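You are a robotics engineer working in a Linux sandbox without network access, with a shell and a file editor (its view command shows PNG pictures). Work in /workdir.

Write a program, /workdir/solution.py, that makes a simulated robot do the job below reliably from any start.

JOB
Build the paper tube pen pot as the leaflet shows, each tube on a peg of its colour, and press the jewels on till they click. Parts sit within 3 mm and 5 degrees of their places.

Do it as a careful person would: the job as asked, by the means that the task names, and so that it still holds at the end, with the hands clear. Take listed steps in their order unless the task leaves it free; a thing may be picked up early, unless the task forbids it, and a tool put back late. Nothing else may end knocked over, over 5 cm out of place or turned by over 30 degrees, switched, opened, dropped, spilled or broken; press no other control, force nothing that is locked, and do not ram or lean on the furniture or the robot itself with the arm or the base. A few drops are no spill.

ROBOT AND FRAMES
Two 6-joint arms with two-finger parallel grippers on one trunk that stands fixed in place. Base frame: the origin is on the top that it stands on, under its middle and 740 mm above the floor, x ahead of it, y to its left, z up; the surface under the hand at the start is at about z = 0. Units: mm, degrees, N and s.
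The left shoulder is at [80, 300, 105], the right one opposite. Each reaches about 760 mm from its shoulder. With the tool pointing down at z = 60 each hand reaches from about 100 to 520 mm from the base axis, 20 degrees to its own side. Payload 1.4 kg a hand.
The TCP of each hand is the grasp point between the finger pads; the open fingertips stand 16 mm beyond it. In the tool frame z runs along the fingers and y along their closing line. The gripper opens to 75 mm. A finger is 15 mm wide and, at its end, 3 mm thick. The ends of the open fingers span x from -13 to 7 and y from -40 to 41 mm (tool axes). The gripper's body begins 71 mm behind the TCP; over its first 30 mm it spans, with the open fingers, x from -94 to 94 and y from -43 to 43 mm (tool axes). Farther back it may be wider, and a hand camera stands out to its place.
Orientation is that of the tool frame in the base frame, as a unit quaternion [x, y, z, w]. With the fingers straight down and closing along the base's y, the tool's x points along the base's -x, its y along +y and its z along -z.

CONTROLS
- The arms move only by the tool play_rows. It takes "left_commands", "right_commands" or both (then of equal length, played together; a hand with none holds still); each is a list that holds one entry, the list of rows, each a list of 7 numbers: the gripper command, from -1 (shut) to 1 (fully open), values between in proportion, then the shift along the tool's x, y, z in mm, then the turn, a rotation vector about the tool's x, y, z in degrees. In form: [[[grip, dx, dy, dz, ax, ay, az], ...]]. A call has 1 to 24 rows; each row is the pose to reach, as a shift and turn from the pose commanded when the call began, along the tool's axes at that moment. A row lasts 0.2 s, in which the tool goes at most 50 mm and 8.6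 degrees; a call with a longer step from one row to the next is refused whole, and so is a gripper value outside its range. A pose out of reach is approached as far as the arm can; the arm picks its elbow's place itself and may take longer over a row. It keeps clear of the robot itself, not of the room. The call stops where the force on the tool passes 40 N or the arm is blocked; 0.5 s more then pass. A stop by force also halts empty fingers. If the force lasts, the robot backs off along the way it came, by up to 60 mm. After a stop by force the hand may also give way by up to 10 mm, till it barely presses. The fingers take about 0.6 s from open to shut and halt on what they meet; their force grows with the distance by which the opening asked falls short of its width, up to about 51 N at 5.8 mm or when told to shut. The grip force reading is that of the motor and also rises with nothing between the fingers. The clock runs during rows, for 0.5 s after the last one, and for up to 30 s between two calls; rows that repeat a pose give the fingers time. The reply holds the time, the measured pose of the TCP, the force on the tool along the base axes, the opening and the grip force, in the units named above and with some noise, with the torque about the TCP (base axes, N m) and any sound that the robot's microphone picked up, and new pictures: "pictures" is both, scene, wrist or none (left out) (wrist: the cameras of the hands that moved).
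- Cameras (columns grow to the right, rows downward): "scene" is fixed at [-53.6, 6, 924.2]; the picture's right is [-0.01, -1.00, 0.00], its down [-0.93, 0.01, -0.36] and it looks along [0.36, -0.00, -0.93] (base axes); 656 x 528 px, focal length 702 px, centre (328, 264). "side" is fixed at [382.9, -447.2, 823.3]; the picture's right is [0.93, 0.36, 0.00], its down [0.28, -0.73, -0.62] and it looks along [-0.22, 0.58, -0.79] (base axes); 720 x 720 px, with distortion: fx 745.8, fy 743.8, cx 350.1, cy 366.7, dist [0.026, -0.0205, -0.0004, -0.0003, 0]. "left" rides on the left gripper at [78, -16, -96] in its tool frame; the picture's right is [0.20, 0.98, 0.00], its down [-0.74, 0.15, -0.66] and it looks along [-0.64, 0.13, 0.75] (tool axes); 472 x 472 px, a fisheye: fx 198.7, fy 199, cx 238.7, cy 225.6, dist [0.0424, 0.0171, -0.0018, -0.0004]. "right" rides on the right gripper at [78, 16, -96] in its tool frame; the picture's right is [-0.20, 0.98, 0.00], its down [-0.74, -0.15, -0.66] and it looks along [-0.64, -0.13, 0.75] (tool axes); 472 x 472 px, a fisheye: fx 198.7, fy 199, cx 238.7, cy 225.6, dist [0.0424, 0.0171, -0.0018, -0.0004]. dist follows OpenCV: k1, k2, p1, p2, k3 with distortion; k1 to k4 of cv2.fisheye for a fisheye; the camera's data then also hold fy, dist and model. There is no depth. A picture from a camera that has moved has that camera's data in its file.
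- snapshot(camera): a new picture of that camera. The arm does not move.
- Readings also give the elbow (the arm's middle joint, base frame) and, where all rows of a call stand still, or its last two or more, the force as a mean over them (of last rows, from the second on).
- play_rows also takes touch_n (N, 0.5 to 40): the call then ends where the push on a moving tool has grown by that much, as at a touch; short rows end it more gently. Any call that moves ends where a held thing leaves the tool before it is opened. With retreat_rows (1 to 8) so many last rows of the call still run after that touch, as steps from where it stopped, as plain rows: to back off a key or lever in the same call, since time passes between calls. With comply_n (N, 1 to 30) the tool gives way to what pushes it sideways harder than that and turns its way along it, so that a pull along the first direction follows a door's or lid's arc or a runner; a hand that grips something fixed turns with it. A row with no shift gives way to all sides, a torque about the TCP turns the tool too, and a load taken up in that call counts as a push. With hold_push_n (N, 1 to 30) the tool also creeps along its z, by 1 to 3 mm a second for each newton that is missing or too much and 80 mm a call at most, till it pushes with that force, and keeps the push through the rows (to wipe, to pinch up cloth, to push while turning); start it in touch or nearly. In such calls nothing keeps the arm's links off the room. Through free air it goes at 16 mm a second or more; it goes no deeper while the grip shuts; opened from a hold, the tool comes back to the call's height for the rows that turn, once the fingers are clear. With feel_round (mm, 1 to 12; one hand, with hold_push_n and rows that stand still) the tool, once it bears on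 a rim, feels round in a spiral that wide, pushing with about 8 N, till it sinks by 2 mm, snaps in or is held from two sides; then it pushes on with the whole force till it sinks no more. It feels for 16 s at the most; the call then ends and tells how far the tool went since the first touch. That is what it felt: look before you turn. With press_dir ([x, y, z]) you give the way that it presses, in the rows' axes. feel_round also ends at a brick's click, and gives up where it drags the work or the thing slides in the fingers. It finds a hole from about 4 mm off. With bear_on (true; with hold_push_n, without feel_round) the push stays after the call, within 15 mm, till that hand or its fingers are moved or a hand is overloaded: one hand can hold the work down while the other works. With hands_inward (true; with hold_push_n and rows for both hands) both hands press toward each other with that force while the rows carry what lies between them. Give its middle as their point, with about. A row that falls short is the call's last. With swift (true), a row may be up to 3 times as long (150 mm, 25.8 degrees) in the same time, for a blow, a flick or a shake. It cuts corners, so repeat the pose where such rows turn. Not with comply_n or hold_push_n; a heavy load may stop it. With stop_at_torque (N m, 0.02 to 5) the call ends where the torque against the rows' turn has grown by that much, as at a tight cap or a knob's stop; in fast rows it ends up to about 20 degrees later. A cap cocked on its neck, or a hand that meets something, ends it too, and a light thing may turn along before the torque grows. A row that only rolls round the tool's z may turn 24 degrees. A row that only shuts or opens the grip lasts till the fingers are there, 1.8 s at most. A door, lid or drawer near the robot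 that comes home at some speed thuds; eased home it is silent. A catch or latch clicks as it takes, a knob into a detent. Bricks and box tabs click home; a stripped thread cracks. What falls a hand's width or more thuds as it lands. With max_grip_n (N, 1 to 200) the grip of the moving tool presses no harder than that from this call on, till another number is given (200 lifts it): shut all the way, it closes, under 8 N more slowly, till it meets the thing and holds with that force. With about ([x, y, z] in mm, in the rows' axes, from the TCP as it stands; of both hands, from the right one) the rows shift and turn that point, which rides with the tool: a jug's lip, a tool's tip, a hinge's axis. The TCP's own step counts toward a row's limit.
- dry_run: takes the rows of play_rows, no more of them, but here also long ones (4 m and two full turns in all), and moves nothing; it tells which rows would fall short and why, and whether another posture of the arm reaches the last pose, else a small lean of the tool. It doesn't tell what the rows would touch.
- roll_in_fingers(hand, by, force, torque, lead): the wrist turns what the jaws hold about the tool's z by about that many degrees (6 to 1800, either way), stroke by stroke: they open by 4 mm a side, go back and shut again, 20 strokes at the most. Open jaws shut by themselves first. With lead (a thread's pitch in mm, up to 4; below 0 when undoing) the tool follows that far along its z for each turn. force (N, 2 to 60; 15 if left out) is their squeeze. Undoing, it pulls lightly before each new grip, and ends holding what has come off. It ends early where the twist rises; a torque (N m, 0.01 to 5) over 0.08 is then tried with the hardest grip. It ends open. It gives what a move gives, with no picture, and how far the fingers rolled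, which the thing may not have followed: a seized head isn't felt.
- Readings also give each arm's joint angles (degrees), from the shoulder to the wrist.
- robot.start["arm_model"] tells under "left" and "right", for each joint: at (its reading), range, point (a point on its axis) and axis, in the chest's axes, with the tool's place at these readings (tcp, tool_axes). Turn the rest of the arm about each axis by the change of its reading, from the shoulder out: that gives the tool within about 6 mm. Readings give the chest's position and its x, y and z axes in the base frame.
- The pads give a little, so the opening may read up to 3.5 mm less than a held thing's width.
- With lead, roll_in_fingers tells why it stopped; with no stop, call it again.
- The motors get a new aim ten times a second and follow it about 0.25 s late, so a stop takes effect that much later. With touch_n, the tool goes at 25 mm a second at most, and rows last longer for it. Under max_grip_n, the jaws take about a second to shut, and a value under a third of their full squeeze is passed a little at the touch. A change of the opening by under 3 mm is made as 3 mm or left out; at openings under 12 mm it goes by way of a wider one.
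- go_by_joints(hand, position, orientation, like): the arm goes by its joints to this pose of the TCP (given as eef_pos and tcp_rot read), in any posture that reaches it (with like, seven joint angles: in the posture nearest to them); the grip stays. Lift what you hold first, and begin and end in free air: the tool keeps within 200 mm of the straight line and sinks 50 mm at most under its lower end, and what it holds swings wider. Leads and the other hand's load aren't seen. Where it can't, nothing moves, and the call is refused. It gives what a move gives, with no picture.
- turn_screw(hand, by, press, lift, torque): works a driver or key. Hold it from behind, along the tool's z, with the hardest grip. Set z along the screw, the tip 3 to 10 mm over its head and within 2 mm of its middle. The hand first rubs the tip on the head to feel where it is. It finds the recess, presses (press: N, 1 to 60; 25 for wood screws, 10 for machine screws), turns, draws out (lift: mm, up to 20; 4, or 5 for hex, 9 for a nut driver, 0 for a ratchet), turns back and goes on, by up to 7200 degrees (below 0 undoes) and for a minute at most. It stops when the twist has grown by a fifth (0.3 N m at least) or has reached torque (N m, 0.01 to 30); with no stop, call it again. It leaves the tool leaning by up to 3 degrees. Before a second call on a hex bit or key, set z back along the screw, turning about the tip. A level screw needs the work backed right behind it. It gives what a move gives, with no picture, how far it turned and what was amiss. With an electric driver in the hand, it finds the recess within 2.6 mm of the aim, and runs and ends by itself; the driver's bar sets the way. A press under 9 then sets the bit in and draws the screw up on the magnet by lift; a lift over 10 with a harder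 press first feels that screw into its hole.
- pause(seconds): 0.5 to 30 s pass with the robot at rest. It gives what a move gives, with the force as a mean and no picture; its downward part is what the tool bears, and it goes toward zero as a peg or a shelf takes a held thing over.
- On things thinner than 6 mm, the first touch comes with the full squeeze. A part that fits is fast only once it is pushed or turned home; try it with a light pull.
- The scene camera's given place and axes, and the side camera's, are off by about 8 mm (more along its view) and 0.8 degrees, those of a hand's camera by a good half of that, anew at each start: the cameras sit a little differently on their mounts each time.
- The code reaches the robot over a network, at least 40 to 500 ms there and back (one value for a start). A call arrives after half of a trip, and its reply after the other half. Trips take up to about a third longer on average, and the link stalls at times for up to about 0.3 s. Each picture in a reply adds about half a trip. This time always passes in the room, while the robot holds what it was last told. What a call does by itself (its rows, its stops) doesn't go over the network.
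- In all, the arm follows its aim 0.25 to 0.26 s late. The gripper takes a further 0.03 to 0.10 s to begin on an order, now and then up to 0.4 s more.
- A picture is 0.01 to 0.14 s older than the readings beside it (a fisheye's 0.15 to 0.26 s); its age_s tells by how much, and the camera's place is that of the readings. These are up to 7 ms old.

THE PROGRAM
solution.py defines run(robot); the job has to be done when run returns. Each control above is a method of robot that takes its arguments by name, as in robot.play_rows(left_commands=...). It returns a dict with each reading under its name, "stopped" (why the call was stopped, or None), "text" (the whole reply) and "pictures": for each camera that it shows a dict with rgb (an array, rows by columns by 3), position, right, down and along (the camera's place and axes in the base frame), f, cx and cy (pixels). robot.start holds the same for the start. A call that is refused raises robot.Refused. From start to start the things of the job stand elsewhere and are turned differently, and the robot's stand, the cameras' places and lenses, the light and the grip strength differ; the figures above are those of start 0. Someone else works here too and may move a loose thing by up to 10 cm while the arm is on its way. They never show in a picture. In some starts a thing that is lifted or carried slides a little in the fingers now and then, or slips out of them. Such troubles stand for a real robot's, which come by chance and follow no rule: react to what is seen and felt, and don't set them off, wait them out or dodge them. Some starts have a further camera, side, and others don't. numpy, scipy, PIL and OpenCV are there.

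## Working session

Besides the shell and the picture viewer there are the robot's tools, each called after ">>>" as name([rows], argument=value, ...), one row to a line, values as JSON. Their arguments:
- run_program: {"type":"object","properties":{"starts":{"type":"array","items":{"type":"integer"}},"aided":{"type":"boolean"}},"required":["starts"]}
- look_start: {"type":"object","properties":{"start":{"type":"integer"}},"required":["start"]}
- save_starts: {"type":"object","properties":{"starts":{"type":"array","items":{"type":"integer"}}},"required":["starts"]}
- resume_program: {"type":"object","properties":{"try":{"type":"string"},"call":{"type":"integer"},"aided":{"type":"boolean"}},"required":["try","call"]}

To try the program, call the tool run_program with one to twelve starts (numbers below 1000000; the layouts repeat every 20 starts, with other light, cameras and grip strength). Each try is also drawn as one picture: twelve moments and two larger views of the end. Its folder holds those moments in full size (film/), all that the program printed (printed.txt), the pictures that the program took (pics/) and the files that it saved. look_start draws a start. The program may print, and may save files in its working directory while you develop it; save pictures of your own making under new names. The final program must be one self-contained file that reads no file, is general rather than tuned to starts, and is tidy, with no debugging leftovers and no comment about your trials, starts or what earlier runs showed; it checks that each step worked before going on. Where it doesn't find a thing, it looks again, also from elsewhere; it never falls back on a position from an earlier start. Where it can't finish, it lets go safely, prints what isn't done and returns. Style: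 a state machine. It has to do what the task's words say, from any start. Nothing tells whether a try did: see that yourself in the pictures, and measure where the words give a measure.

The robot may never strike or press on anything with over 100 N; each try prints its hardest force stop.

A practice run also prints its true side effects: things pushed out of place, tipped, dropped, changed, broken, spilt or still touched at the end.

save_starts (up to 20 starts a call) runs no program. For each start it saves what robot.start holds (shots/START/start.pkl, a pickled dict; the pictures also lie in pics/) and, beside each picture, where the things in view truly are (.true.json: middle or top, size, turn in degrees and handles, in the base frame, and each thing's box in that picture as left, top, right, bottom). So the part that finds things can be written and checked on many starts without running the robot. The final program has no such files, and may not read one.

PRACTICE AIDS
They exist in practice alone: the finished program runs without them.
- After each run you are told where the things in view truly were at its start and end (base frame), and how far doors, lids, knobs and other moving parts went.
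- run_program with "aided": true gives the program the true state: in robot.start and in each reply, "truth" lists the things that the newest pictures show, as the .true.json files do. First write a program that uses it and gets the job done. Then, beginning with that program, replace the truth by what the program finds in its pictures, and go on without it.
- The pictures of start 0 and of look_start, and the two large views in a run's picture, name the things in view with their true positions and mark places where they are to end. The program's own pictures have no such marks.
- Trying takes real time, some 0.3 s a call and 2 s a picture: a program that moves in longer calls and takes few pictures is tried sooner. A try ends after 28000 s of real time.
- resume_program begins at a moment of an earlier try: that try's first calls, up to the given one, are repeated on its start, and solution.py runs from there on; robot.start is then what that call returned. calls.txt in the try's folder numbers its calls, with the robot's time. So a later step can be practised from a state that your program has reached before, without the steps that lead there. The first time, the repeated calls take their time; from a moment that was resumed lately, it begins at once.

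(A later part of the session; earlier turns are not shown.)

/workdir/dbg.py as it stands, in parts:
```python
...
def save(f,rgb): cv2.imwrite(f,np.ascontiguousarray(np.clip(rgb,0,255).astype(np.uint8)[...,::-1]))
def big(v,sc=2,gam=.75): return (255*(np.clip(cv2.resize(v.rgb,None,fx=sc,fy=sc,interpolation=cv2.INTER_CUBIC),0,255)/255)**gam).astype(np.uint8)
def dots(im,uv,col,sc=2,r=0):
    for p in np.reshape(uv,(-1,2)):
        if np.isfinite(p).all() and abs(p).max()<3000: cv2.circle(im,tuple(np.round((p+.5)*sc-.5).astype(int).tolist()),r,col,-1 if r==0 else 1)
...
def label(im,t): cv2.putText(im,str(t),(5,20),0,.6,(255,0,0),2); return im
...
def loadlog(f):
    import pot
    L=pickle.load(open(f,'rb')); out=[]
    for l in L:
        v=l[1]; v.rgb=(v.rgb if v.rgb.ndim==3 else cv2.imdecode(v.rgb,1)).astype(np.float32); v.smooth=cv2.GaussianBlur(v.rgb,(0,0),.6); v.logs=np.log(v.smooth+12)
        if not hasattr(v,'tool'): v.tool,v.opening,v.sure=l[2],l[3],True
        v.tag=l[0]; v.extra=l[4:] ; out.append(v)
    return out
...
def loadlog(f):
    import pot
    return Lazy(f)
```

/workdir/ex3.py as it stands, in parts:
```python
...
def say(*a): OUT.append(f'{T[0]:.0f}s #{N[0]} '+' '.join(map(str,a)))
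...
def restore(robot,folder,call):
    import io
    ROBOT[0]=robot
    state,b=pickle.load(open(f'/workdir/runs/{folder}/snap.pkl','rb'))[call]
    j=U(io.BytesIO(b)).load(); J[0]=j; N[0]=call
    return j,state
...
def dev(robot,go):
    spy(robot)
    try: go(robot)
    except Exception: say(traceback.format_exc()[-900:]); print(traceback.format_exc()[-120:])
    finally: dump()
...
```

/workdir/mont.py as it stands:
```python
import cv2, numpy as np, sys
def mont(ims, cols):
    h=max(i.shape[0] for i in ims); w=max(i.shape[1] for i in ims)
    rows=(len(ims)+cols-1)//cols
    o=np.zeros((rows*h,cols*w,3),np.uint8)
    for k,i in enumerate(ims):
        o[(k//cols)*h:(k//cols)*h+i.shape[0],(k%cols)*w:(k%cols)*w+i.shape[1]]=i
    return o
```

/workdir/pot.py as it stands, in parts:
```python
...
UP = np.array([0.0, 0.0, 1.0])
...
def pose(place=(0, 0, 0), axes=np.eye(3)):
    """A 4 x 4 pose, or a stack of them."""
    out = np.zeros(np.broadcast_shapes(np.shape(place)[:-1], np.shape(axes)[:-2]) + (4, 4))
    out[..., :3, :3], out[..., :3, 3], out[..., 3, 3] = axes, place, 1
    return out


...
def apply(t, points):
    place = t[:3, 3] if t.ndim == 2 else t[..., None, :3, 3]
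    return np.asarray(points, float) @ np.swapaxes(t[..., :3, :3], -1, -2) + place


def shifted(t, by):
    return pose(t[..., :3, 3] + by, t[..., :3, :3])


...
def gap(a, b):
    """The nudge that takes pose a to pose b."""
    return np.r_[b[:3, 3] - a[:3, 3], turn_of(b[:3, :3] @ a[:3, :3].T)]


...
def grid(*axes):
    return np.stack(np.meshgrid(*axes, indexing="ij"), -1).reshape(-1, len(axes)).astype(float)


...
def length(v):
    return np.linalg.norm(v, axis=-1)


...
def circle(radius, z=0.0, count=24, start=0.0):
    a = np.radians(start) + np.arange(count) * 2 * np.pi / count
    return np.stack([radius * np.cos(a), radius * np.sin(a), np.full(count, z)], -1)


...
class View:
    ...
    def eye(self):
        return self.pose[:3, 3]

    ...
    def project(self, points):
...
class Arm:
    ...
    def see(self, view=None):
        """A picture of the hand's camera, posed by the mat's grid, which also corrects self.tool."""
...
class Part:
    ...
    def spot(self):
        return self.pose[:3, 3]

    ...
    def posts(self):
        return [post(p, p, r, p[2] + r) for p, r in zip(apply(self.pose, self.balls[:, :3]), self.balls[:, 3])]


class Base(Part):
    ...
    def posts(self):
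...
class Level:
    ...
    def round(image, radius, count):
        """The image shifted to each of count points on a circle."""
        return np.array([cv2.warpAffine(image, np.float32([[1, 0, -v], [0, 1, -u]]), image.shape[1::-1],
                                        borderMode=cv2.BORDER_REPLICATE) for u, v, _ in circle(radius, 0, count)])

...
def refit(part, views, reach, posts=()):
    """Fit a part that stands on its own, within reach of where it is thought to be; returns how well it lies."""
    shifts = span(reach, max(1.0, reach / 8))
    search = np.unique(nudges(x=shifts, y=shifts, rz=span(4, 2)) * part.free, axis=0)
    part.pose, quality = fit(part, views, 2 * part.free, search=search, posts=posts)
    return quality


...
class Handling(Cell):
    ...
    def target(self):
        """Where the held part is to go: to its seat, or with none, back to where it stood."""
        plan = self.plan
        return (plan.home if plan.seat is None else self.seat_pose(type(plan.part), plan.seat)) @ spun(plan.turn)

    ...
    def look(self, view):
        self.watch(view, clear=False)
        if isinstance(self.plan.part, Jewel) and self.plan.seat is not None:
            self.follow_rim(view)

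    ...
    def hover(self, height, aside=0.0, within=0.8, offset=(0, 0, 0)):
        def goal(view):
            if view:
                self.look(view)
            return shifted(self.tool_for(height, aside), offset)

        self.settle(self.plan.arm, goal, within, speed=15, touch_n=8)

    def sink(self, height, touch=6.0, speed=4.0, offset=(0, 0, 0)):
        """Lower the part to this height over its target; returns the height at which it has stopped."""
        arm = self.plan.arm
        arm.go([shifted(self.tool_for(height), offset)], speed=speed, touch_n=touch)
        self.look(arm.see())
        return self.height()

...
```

View /workdir/v/a.png

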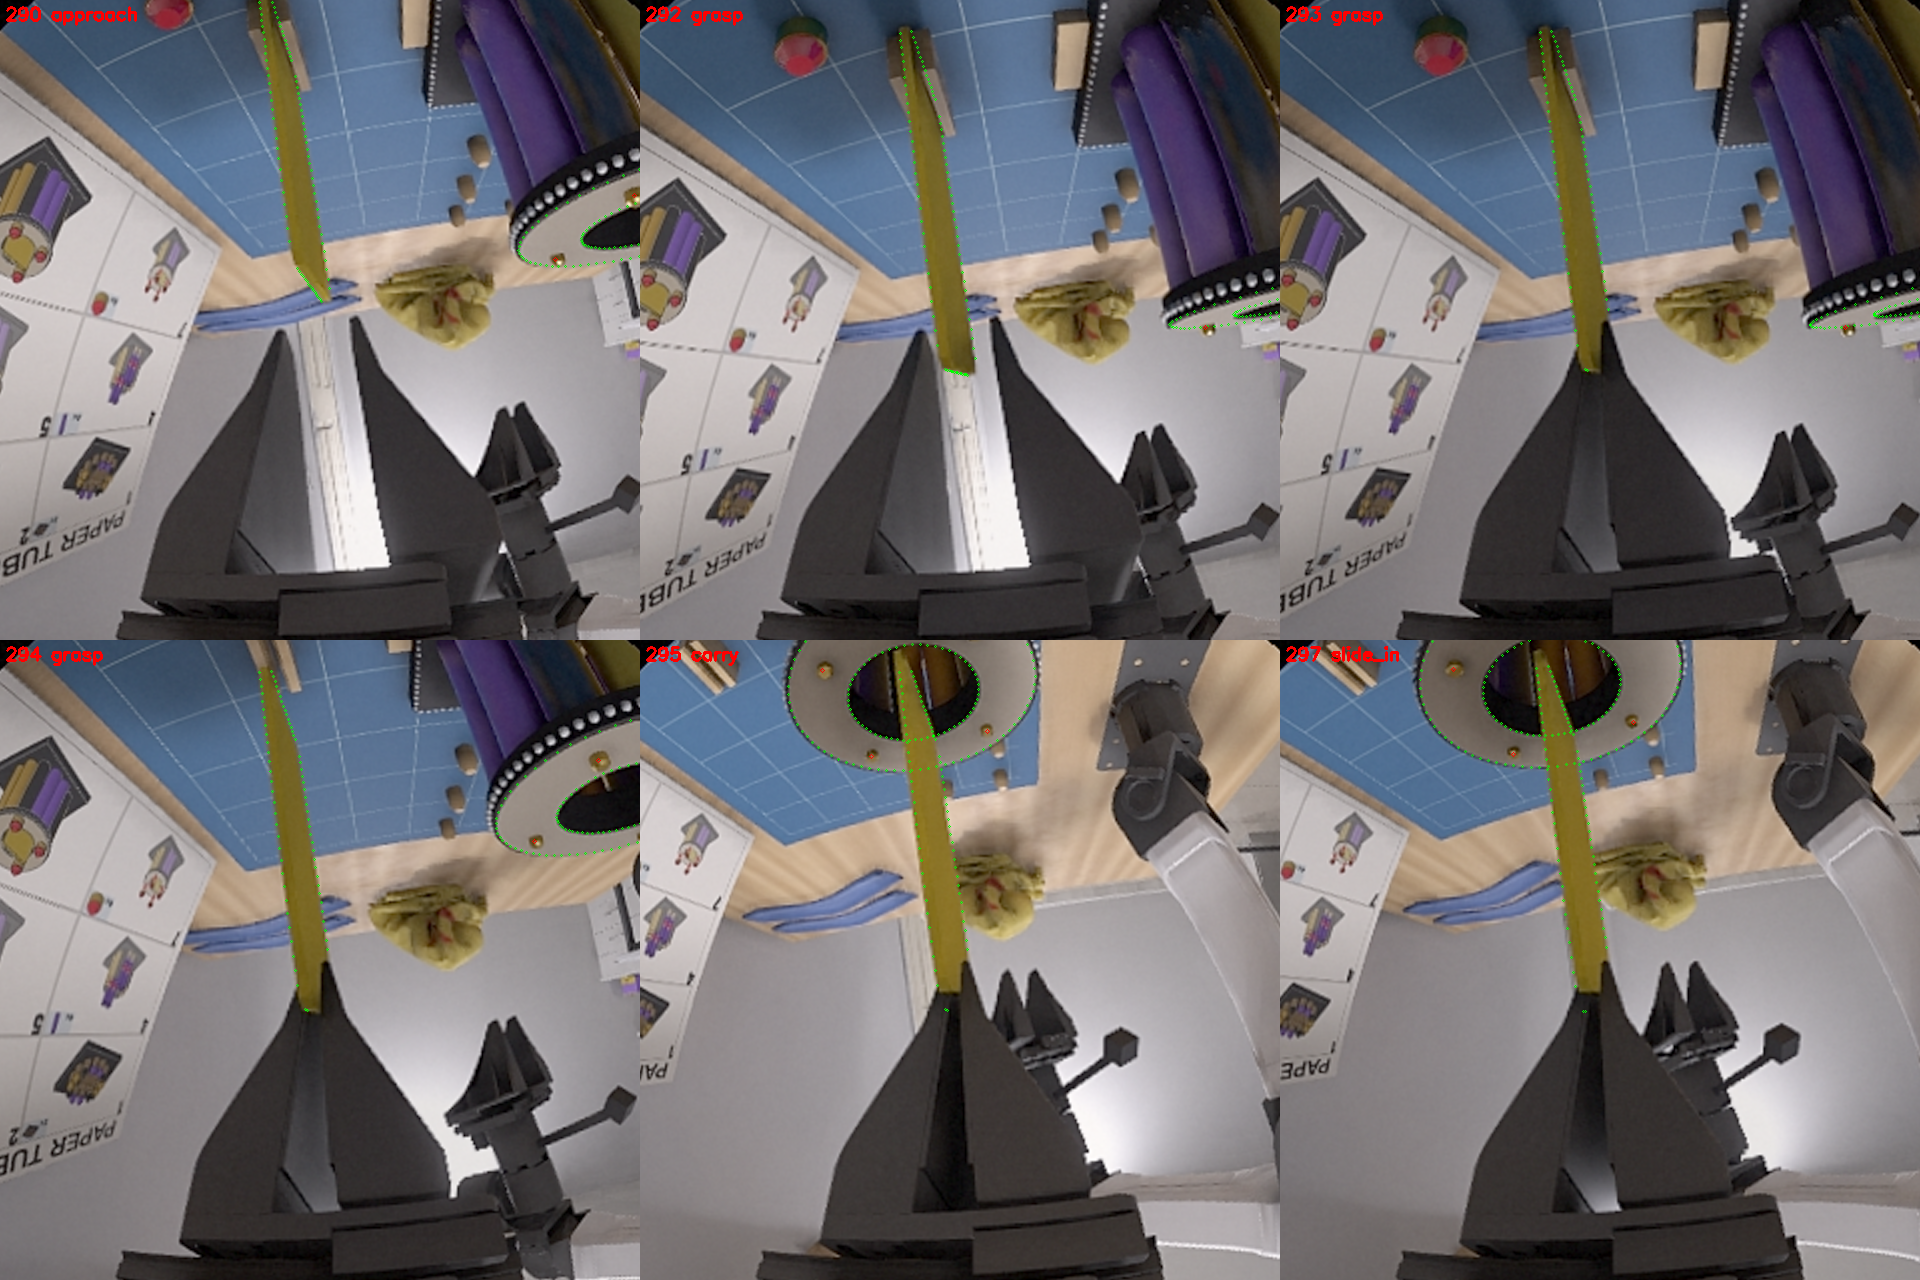

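```bash
cd /workdir && cat > solution.py <<'E'
import sys
sys.path.insert(0,'/workdir')
from ex3 import *
def go(robot):
    j,state=restore(robot,'019_start68',451)
    arm=j.plan.arm
    j.base.pose=pose([-1.8,0,8])
    def tr():
        t=arm.reply.get('truth') or []
        p=j.plan.part
        return f"TRUE {[ (x['centre'],x['yaw'],x['tilt']) for x in t if 'divider' in x['name']]} gap {gap(j.target(),p.pose)}"
    j.hover(106,offset=(0,-5.5,0))
    j.sink(38,10,5,(0,-5.5,0))
    for u in (-4,-3,-2,-1,0,1,2,3,4):
        off=np.array([u,-5.5,0])
        j.hover(37,offset=off,within=0.6); a=tr()
        h=j.sink(18,6,3,off); say('PROBE',u,round(h,1),a,'->',tr())
        arm.go([shifted(arm.tool,(38-h)*UP)],speed=4); j.look(arm.see())
def run(robot):
    dev(robot,go)
E
for r in runs/01[5-9]_*; do echo -n "$r: "; awk '/CHOOSE.*divider/{f=1; printf "%s %s %s %s | ", $4,$(NF-2),$(NF),""} /CHOOSE.*jewel/{f=0} f&&/TEXT/{getline; match($0,/off=\[[^]]*\]/); printf "%s ", substr($0,RSTART,RLENGTH)} END{print ""}' $r/out.txt | cut -c1-200; done 2>/dev/null
```

```text
runs/015_start40: left 30 0.0  | off=[ 1.5  0.4 11.1] 
runs/015_start44: 
runs/015_start45: left 30 0.0  | off=[0.8 0.6 7.6] 
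runs/015_start47: right 30 0.0  | off=[ 0.8  4.  88.8] off=[  1.6   3.  102. ] off=[ -0.3  -3.6 102.9] off=[ 2.3  2.3 14.1] 
runs/015_start48: 
runs/015_start53: left 54 0.0  | off=[ 0.2 -0.9  9.5] 
runs/015_start55: left 54 0.0  | off=[ 0.1 -0.7  8.5] 
runs/015_start63: left 54 0.0  | 
runs/018_start60: left -51 30  | 
runs/018_start65: left -50 30  | off=[ 0.2 -0.4 15. ] off=[0.3 0.5 6.3] 
runs/018_start72: left -50 38  | 
runs/018_start73: right 39 54  | off=[ 0.2  5.4 89.6] 
runs/019_start61: left -55 38  | off=[-0.8  0.4  9.6] 
runs/019_start62: left -50 30  | 
runs/019_start64: left -41 30  | off=[-0.3 -0.  -0.1] 
runs/019_start66: left -48 38  | off=[-0.5 -0.9  9.7] 
runs/019_start67: right 2 30  | 
runs/019_start68: right 34 46  | off=[ 1.5  2.8 37.8] off=[ 2.1  4.3 38.1] off=[ 3.6  9.9 37.8] off=[ 2.9  5.5 40.3] off=[ 2.5  7.  38. ] off=[ 3.2  7.2 39.9] off=[ 3.6  8.8 38.8] off=[ 3.   7.6 40.6] off=[-0.3  0.9  6
runs/019_start70: left -60 46  | off=[-1.  -2.5 86.4] 
runs/019_start71: left -49 38  | off=[-0.4 -1.5 10. ] 
```

>>> resume_program(try="019_start68", call=451, aided=true)

```text
start 68: the program ran to its end; ended at 1108 s after 53 calls; force stops 0; side effects: pp divider is still touched; picture: runs/022_start68/film.png
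truly, at the start (base frame, mm): gold paper tube middle [254.0, 315.0, 53.0], turned -90.0 degrees; black paper tube middle [199.0, 262.0, 53.0], turned -90.0 degrees; purple paper tube middle [199.0, -21.0, 53.0], turned -90.0 degrees; purple paper tube middle [254.0, 368.0, 53.0], turned -90.0 degrees; black paper tube middle [254.0, -21.0, 53.0], turned -90.0 degrees; gold paper tube middle [199.0, 368.0, 53.0], turned -90.0 degrees; gold paper tube middle [199.0, 32.0, 53.0], turned -90.0 degrees; black paper tube middle [199.0, -74.0, 53.0], turned -90.0 degrees; purple paper tube middle [254.0, -74.0, 53.0], turned -90.0 degrees; purple paper tube middle [199.0, 315.0, 53.0], turned -90.0 degrees; black paper tube middle [254.0, 262.0, 53.0], turned -90.0 degrees; gold paper tube middle [254.0, 32.0, 53.0], turned -90.0 degrees; glitter rim middle [383.0, 313.0, 20.0], turned 135.0 degrees; pot divider middle [359.0, 147.0, 68.0], turned -90.0 degrees; red jewel middle [434.0, -36.0, 16.0], turned -140.0 degrees; red jewel middle [323.0, 79.0, 16.0], turned 85.0 degrees
truly, at the end (base frame, mm): gold paper tube middle [248.0, 186.0, 67.0], turned -124.0 degrees; black paper tube middle [209.0, 176.0, 67.0], turned -119.0 degrees; purple paper tube middle [199.0, 157.0, 67.0], turned -106.0 degrees; purple paper tube middle [276.0, 157.0, 67.0], turned 179.0 degrees; black paper tube middle [209.0, 118.0, 67.0], turned -68.0 degrees; gold paper tube middle [248.0, 108.0, 67.0], turned -157.0 degrees; gold paper tube middle [226.0, 186.0, 67.0], turned -32.0 degrees; black paper tube middle [266.0, 118.0, 67.0], turned -31.0 degrees; purple paper tube middle [199.0, 136.0, 67.0], turned -89.0 degrees; purple paper tube middle [276.0, 136.0, 67.0], turned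 179.0 degrees; black paper tube middle [266.0, 176.0, 67.0], turned -118.0 degrees; gold paper tube middle [227.0, 108.0, 67.0], turned -147.0 degrees; glitter rim middle [101.0, 117.0, 12.0], turned -179.0 degrees; pot divider middle [242.0, 147.0, 119.0], turned -89.0 degrees; red jewel middle [434.0, -36.0, 16.0], turned -140.0 degrees; red jewel middle [323.0, 79.0, 16.0], turned 85.0 degrees
```

```bash
cd /workdir && grep PROBE runs/022_start68/out.txt | cut -c1-260; for r in 018_start73 019_start70 015_start47; do echo $r; awk '/CHOOSE.*divider/{f=1} /CHOOSE.*jewel/{f=0} f' runs/$r/out.txt | cut -c1-150 | head -24; done
```

```text
1043s #460 PROBE -4 30.1 TRUE [([233.0, 149.0, 118.0], -89.0, 0)] gap [-4.4 -5.2 35.9 -0.1  0.1  0. ] -> TRUE [([233.0, 148.0, 112.0], -89.0, 1)] gap [-5.5 -4.  30.1  0.2  0.3  0.2]
1050s #465 PROBE -3 18.8 TRUE [([235.0, 147.0, 119.0], -89.0, 1)] gap [-3.1 -6.  36.7 -0.2  0.  -0.1] -> TRUE [([237.0, 148.0, 101.0], -89.0, 1)] gap [-0.9 -5.  18.8  0.4 -0.5 -0.6]
1058s #470 PROBE -2 18.9 TRUE [([236.0, 147.0, 119.0], -89.0, 1)] gap [-1.9 -5.7 36.6  0.1  0.1  0. ] -> TRUE [([237.0, 148.0, 101.0], -89.0, 1)] gap [-0.5 -4.8 18.9  0.3 -0.2 -0.1]
1064s #473 PROBE -1 20.3 TRUE [([237.0, 147.0, 119.0], -89.0, 1)] gap [-0.9 -5.3 37.   0.1 -0.1 -0.2] -> TRUE [([237.0, 147.0, 102.0], -89.0, 1)] gap [-0.6 -6.3 20.3 -0.3 -0.1 -0.1]
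1071s #478 PROBE 0 17.9 TRUE [([238.0, 147.0, 120.0], -89.0, 1)] gap [ 0.6 -5.5 37.6  0.1 -0.2 -0.1] -> TRUE [([238.0, 147.0, 100.0], -89.0, 1)] gap [-0.3 -5.4 17.9  0.2  0.1 -0.2]
1082s #485 PROBE 1 20.4 TRUE [([238.0, 147.0, 119.0], -88.0, 1)] gap [ 0.7 -5.8 36.8 -0.1 -0.   0.4] -> TRUE [([238.0, 149.0, 103.0], -89.0, 1)] gap [ 0.  -2.7 20.4  0.6  0.4  0. ]
1092s #492 PROBE 2 22.6 TRUE [([239.0, 148.0, 120.0], -89.0, 1)] gap [ 1.5 -4.8 37.5  0.2  0.   0.1] -> TRUE [([238.0, 148.0, 105.0], -89.0, 1)] gap [ 0.4 -3.8 22.6  0.5  0.2  0.2]
1101s #499 PROBE 3 31.1 TRUE [([242.0, 147.0, 121.0], -89.0, 1)] gap [ 3.7 -5.8 38.8  0.1 -0.1 -0.2] -> TRUE [([241.0, 148.0, 113.0], -89.0, 1)] gap [ 3.9 -2.1 31.1  0.9 -0.3 -0.2]
1107s #503 PROBE 4 30.1 TRUE [([242.0, 147.0, 119.0], -89.0, 2)] gap [ 3.7 -5.4 36.6  0.   0.1 -0.2] -> TRUE [([241.0, 149.0, 112.0], -89.0, 1)] gap [ 4.5 -1.5 30.1  1.1 -0.2 -0.1]
018_start73
458s #201 CHOOSE right  divider at [120.1   0.2] cost 3.7 rel 39 pitch 54
476s #210     watch v197 d=[-0.7  0.1  0.9 -0.  -0.6  0.2] gain=0.00 op=1.9 off=[-0.1 -0.  53.8] tilt=0.5 F=[-1.0, -0.4, -0.8]
479s #211     watch v198 d=[ 1.   0.2 -1.2 -0.1  0.7 -0. ] gain=0.00 op=1.9 off=[ -1.5  -5.1 111.4] tilt=0.8 F=[-0.4, -1.1, -0.7]
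479s #211   carry seat 0 turn 0.0
481s #212     watch v199 d=[ 0.  0. -0. -0.  0. -0.] gain=0.00 op=1.9 off=[ -1.3  -0.9 106.1] tilt=0.4 F=[0.0, 0.6, -0.3]
482s #213     watch v200 d=[ 0.   0.  -0.1  0.   0.1 -0. ] gain=0.00 op=1.9 off=[ -0.3  -0.  104.8] tilt=0.2 F=[-0.7, 1.0, 0.3]
485s #214    TEXT ["stopped in row 8 (right hand): the force on the tool changed by as much as was asked; the commanded pose now lies on the row's lin
485s #214     watch v201 d=[-0.4 -0.4  0.4  0.2 -0.2 -0.2] gain=0.00 op=1.9 off=[ 0.2  5.4 89.6] tilt=1.9 F=[-1.2, -1.2, -1.4]
486s #215     watch v202 d=[ 0.4  0.4 -0.4 -0.2  0.2  0.2] gain=0.00 op=1.9 off=[  0.3  -2.4 104.8] tilt=1.5 F=[-0.8, -1.9, -0.5]
488s #216     watch v203 d=[-0.4 -0.4  0.4  0.2 -0.2 -0.2] gain=0.00 op=1.9 off=[  1.4  -1.5 104.2] tilt=0.7 F=[0.7, 0.1, 1.5]
489s #217     watch v204 d=[ 0.4  0.4 -0.4 -0.2  0.2  0.2] gain=0.01 op=1.9 off=[ -1.7  -0.3 106.2] tilt=0.2 F=[-1.1, -0.2, -1.0]
490s #218     watch v205 d=[-0.1 -0.   0.1 -0.  -0.  -0. ] gain=0.00 op=1.9 off=[ -0.6   0.7 107. ] tilt=0.1 F=[1.3, 0.6, 1.4]
492s #219     watch v206 d=[ 0.1 -0.  -0.1  0.   0.1 -0. ] gain=0.00 op=1.9 off=[ -1.   -0.1 105.4] tilt=0.3 F=[0.6, 0.7, 0.4]
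496s #220     watch v207 d=[-0.4 -0.3  0.4  0.2 -0.2 -0.2] gain=0.02 op=1.9 off=[ 0.7  0.2 36.3] tilt=0.4 F=[-0.3, -0.5, 0.1]
497s #221     watch v208 d=[ 0. -0.  0. -0.  0. -0.] gain=0.00 op=1.9 off=[ 0.7  0.1 34.4] tilt=0.2 F=[-0.7, -0.6, -0.6]
500s #222     watch v209 d=[ 0.  0. -0.  0. -0.  0.] gain=0.00 op=1.9 off=[ 0.2 -0.3  0.3] tilt=0.2 F=[-0.3, 0.1, 1.6]
504s #224   placed v210 [-0.2 -1.5  6.1  0.  -0.1  0.1] 0.82 False
507s #225   placed v211 [-0.1 -1.2 -1.1 -0.2 -0.   0.2] 0.89 True
019_start70
504s #194 CHOOSE left  divider at [120.3   0.3] cost 4.2 rel -60 pitch 46
522s #203     watch v193 d=[-0.4  0.6  0.5 -0.4 -0.2  0.2] gain=0.00 op=2.2 off=[ 3.  -1.1 56.3] tilt=0.7 F=[-0.4, 0.6, 0.4]
526s #204     watch v194 d=[ 0.8 -0.  -0.7  0.1  0.5  0.1] gain=0.00 op=2.2 off=[  1.9   2.6 108.3] tilt=0.3 F=[-0.1, 0.8, -0.3]
526s #204   carry seat 0 turn 0.0
527s #205     watch v195 d=[-0.1  0.   0.1 -0.  -0.1  0. ] gain=0.00 op=2.2 off=[ -0.6   1.1 106.3] tilt=0.6 F=[0.0, -0.3, 0.3]
530s #206    TEXT ["stopped in row 7 (left hand): the force on the tool changed by as much as was asked; the commanded pose now lies on the row's line
530s #206     watch v196 d=[-0.3 -0.7  0.1  0.3 -0.1 -0.3] gain=0.00 op=2.2 off=[-1.  -2.5 86.4] tilt=0.8 F=[-0.6, 1.0, -0.3]
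532s #207     watch v197 d=[ 0.4  0.5 -0.2 -0.3  0.2  0.2] gain=0.00 op=2.2 off=[  0.4   0.6 103.1] tilt=0.4 F=[-0.6, -0.5, -0.9]
534s #208     watch v198 d=[ 0.   0.1 -0.   0.  -0.   0. ] gain=0.00 op=2.2 off=[  1.2   0.5 107.3] tilt=0.4 F=[0.3, -0.6, 0.2]
535s #209     watch v199 d=[-0.1  0.2  0.1 -0.1 -0.1  0.1] gain=0.00 op=2.2 off=[ -0.7   0.2 105.7] tilt=0.2 F=[-0.5, 0.4, 0.2]
537s #210     watch v200 d=[ 0.1  0.  -0.1 -0.   0.1  0. ] gain=0.00 op=2.2 off=[ -0.5   0.7 105.7] tilt=0.3 F=[0.9, -0.2, 1.0]
541s #211     watch v201 d=[-0.4 -0.7  0.2  0.3 -0.2 -0.3] gain=0.00 op=2.2 off=[ 0.5 -0.4 35. ] tilt=0.6 F=[-0.2, 0.4, 0.5]
543s #212     watch v202 d=[ 0. -0.  0.  0. -0. -0.] gain=0.00 op=2.2 off=[-0.2 -1.5 35. ] tilt=0.3 F=[0.7, 0.0, -0.3]
544s #213     watch v203 d=[-0.  0.  0.  0.  0.  0.] gain=0.00 op=2.2 off=[-1.  -1.3 35. ] tilt=0.5 F=[-0.3, -0.4, -0.6]
548s #214     watch v204 d=[ 0.  0. -0.  0.  0.  0.] gain=0.00 op=2.2 off=[-0.5  0.6  1.5] tilt=0.3 F=[0.2, -0.2, -0.4]
552s #216   placed v205 [-0.2 -3.  24.8  3.1 -0.1 -0.1] 0.7 False
556s #217   placed v206 [-0.5 -1.2 -0.3 -0.3 -0.5 -0.1] 0.88 True
015_start47
512s #199 CHOOSE right  divider at [120.2   0.2] seat 0 cost 2.0 rel 2 pitch 30 turn 0.0
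526s #204     watch v188 d=[-0. -0. -0.  0.  0.  0.] q=0.99 op=2.0 off=[123.    2.1  41. ] tilt=0.2 F=[-1.1, 0.4, 0.0]
529s #205     watch v189 d=[-0. -0. -0.  0.  0.  0.] q=0.98 op=2.0 off=[ -1.2  -3.3 110.9] tilt=0.2 F=[-0.9, -0.1, -0.4]
531s #206     watch v190 d=[-0. -0. -0. -0.  0.  0.] q=0.99 op=2.0 off=[ -0.1  -0.3 106.8] tilt=0.0 F=[-1.3, -1.1, -1.1]
533s #207    TEXT ["stopped in row 7 (right hand): the force on the tool changed by as much as was asked; the commanded pose now lies on the row's lin
533s #207     watch v191 d=[ 0.2 -0.4 -0.2  0.1  0.1 -0.2] q=0.90 op=2.0 off=[ 0.8  4.  88.8] tilt=0.3 F=[-0.1, -1.5, 1.3]
535s #208     watch v192 d=[-0. -0. -0. -0. -0.  0.] q=0.98 op=2.0 off=[  1.2   0.1 105. ] tilt=0.5 F=[-0.3, -0.9, -0.7]
536s #209     watch v193 d=[-0. -0. -0. -0.  0. -0.] q=0.99 op=2.0 off=[  1.2  -0.4 106.4] tilt=0.5 F=[0.3, 0.7, -0.5]
538s #210     watch v194 d=[-0. -0. -0.  0. -0.  0.] q=0.98 op=2.0 off=[  0.8  -1.3 104.3] tilt=0.3 F=[0.8, 0.2, 0.9]
539s #211     watch v195 d=[-0. -0. -0.  0. -0. -0.] q=0.99 op=2.0 off=[ -0.6   0.2 106.1] tilt=0.3 F=[0.0, -0.2, -0.6]
541s #212     watch v196 d=[ 0.7  0.4 -0.5 -0.2  0.4  0.1] q=0.99 op=2.0 off=[ -2.3  -1.3 106.6] tilt=0.7 F=[0.4, 1.2, 0.6]
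545s #213     watch v197 d=[-13.4  -2.    2.    0.9  -7.1  -0.7] q=0.81 op=2.0 off=[ 2.2 13.3 41. ] tilt=6.9 F=[-0.2, -0.2, 1.0]
549s #214     watch v198 d=[-0. -0. -0. -0.  0.  0.] q=0.87 op=2.0 off=[ -1.1   3.  106.5] tilt=0.4 F=[0.1, 0.4, -0.3]
550s #215     watch v199 d=[-0. -0. -0.  0. -0. -0.] q=0.88 op=2.0 off=[  0.9   2.8 105.6] tilt=0.2 F=[-0.1, -0.8, -0.7]
552s #216    TEXT ["stopped in row 3 (right hand): the force on the tool changed by as much as was asked; the commanded pose now lies on the row's lin
552s #216     watch v200 d=[ 0.5  0.1 -0.1 -0.   0.3 -0.3] q=0.90 op=2.0 off=[  1.6   3.  102. ] tilt=0.1 F=[-1.7, -0.6, -0.7]
554s #217     watch v201 d=[-0.  0. -0. -0. -0.  0.] q=0.90 op=2.0 off=[  1.2  -1.2 104.3] tilt=0.4 F=[0.8, -0.5, -0.8]
555s #218     watch v202 d=[-0. -0. -0. -0.  0.  0.] q=0.88 op=2.0 off=[ -0.6  -3.  106.3] tilt=0.3 F=[0.3, 0.0, -1.2]
557s #219    TEXT ["stopped in row 4 (right hand): the force on the tool changed by as much as was asked; the commanded pose now lies on the row's lin
557s #219     watch v203 d=[ 0.5 -0.3 -0.2  0.1  0.3 -0.3] q=0.86 op=2.0 off=[ -0.3  -3.6 102.9] tilt=0.6 F=[-0.9, -1.3, -0.7]
558s #220     watch v204 d=[-0.  0. -0. -0.  0.  0.] q=0.86 op=2.0 off=[ -2.7   4.5 106.8] tilt=0.4 F=[-0.1, -0.6, -0.2]
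560s #221     watch v205 d=[-0. -0. -0.  0.  0.  0.] q=0.86 op=2.0 off=[  0.8   3.3 105.1] tilt=0.6 F=[1.0, 0.8, 0.7]
562s #222     watch v206 d=[-0. -0. -0. -0. -0.  0.] q=0.88 op=2.0 off=[  0.7   4.4 106.6] tilt=0.2 F=[-0.1, 1.0, -0.3]
566s #223     watch v207 d=[-0. -0. -0.  0.  0.  0.] q=0.77 op=2.0 off=[ 2.2  6.1 33.7] tilt=0.3 F=[0.4, -0.1, 0.2]
```

```bash
cd /workdir && cat > t25.py <<'E'
from dbg import *
from pot import *
ims=[]
for run,idx in (('018_start73',(200,201)),('019_start70',(195,196)),('019_start67',(203,)),('019_start68',(297,))):
    L=loadlog(f'runs/{run}/log.pkl')
    for i in idx:
        v=L[i]; (base,parts,fx),k,held=v.extra
        rim=[p for p in parts if p.name=='rim'][0]
        old=rim.spot.copy(); q=refit(rim,[v],2,parts[k].posts()); print(run,i,old-base.spot,rim.spot-base.spot,q)
        im=big(v,6,.5)
        for r,z,c in ((27,18,(0,255,0)),(27,0,(255,0,0)),(27,8,(0,255,255))):
            dots(im,v.project(apply(rim.pose,circle(r,z,40))),c,6,1)
        p=parts[k]; p.pose=v.tool@held
        dots(im,v.project(apply(p.pose,grid([-1.5,1.5],[-25,25],[0]))),(255,255,255),6,3)
        c=(v.project(apply(rim.pose,[0,0,12]))*6).astype(int); w=620
        x0,y0=np.clip(c-w//2,0,im.shape[0]-w)
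        ims.append(label(im[y0:y0+w,x0:x0+w].copy(),f'{run} {i}'))
save('v/a.png',np.vstack([np.hstack(ims[:3]),np.hstack(ims[3:])]))
E
python3 t25.py
```

```text
018_start73 200 [ 0.31 -0.28 96.21] [-0.13 -0.44 96.77] 0.9984696
018_start73 201 [ 0.31 -0.28 96.21] [-0.92  1.96 97.25] 0.8760464
019_start70 195 [-0.43 -0.33 95.53] [-0.84  0.04 94.78] 0.98650485
019_start70 196 [-0.43 -0.33 95.53] [-0.75 -1.29 95.28] 0.9813672
019_start67 203 [ 0.98  0.49 96.28] [ 1.21  0.6  95.88] 0.9912452
019_start68 297 [ 0.64  1.28 95.34] [ 0.47  0.54 95.52] 0.9984307
```

View /workdir/v/a.png

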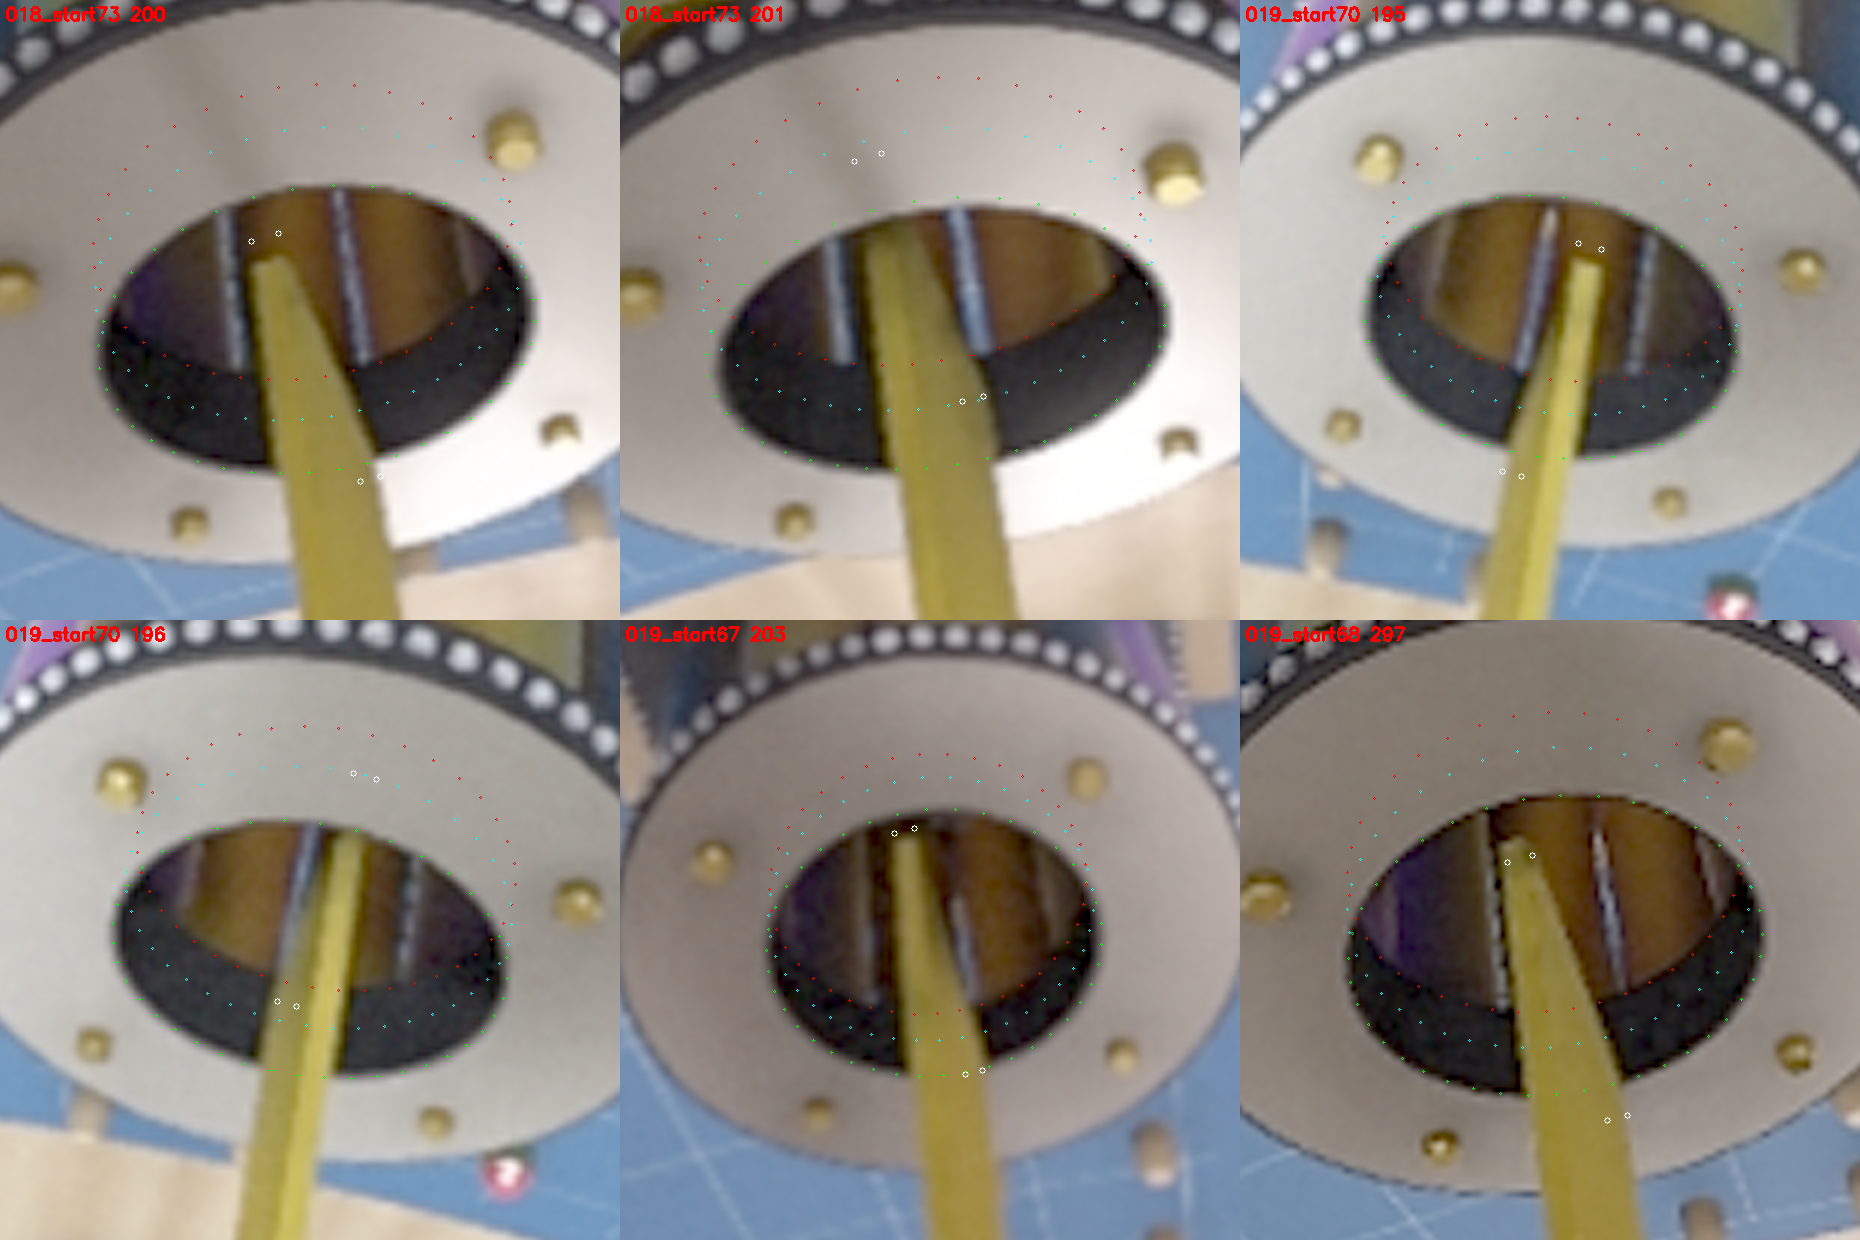

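```bash
cd /workdir && cat > t26.py <<'E'
from dbg import *
from pot import *
c=[]
for run in ('018_start73','019_start70','019_start67','019_start61','019_start62','019_start64'):
    L=loadlog(f'runs/{run}/log.pkl')
    for i,l in enumerate(L.L[:175]):
        v=l[1]
        if v.tool is None: continue
        d=v.eye-[120.2,0.2,15]; p=v.project(np.array([120.2,0.2,15]))
        if length(p-v.centre)<170: c.append((length(d)/max(abs(d[0])/length(d),.05),run,i))
c.sort(); ims=[]; seen={}
for s,run,i in c:
    if seen.get(run,0)>=1: continue
    seen[run]=1
    v=loadlog(f'runs/{run}/log.pkl')[i]
    Y,Z=np.meshgrid(np.arange(-40,40,.15),np.arange(75,-5,-.15))
    P=np.stack([0*Y+120.2+1.5*np.sign(v.eye[0]-120),Y+.2,Z+8],-1); uv=v.project(P).astype(np.float32)
    im=(255*(np.clip(cv2.remap(v.rgb,uv[...,0],uv[...,1],cv2.INTER_CUBIC),0,255)/255)**.7).astype(np.uint8)
    for y in (-25,-20,20,25):
        for z in range(0,70,5): cv2.circle(im,(int((y+40)/.15),int((75-z)/.15)),1,(255,0,0),-1)
    ims.append(label(im,f'{run} {i} {v.eye.round()}'))
save('v/a.png',np.vstack([np.hstack(ims[:3]),np.hstack(ims[3:])]))
E
python3 t26.py
```

```text
(no output)
```

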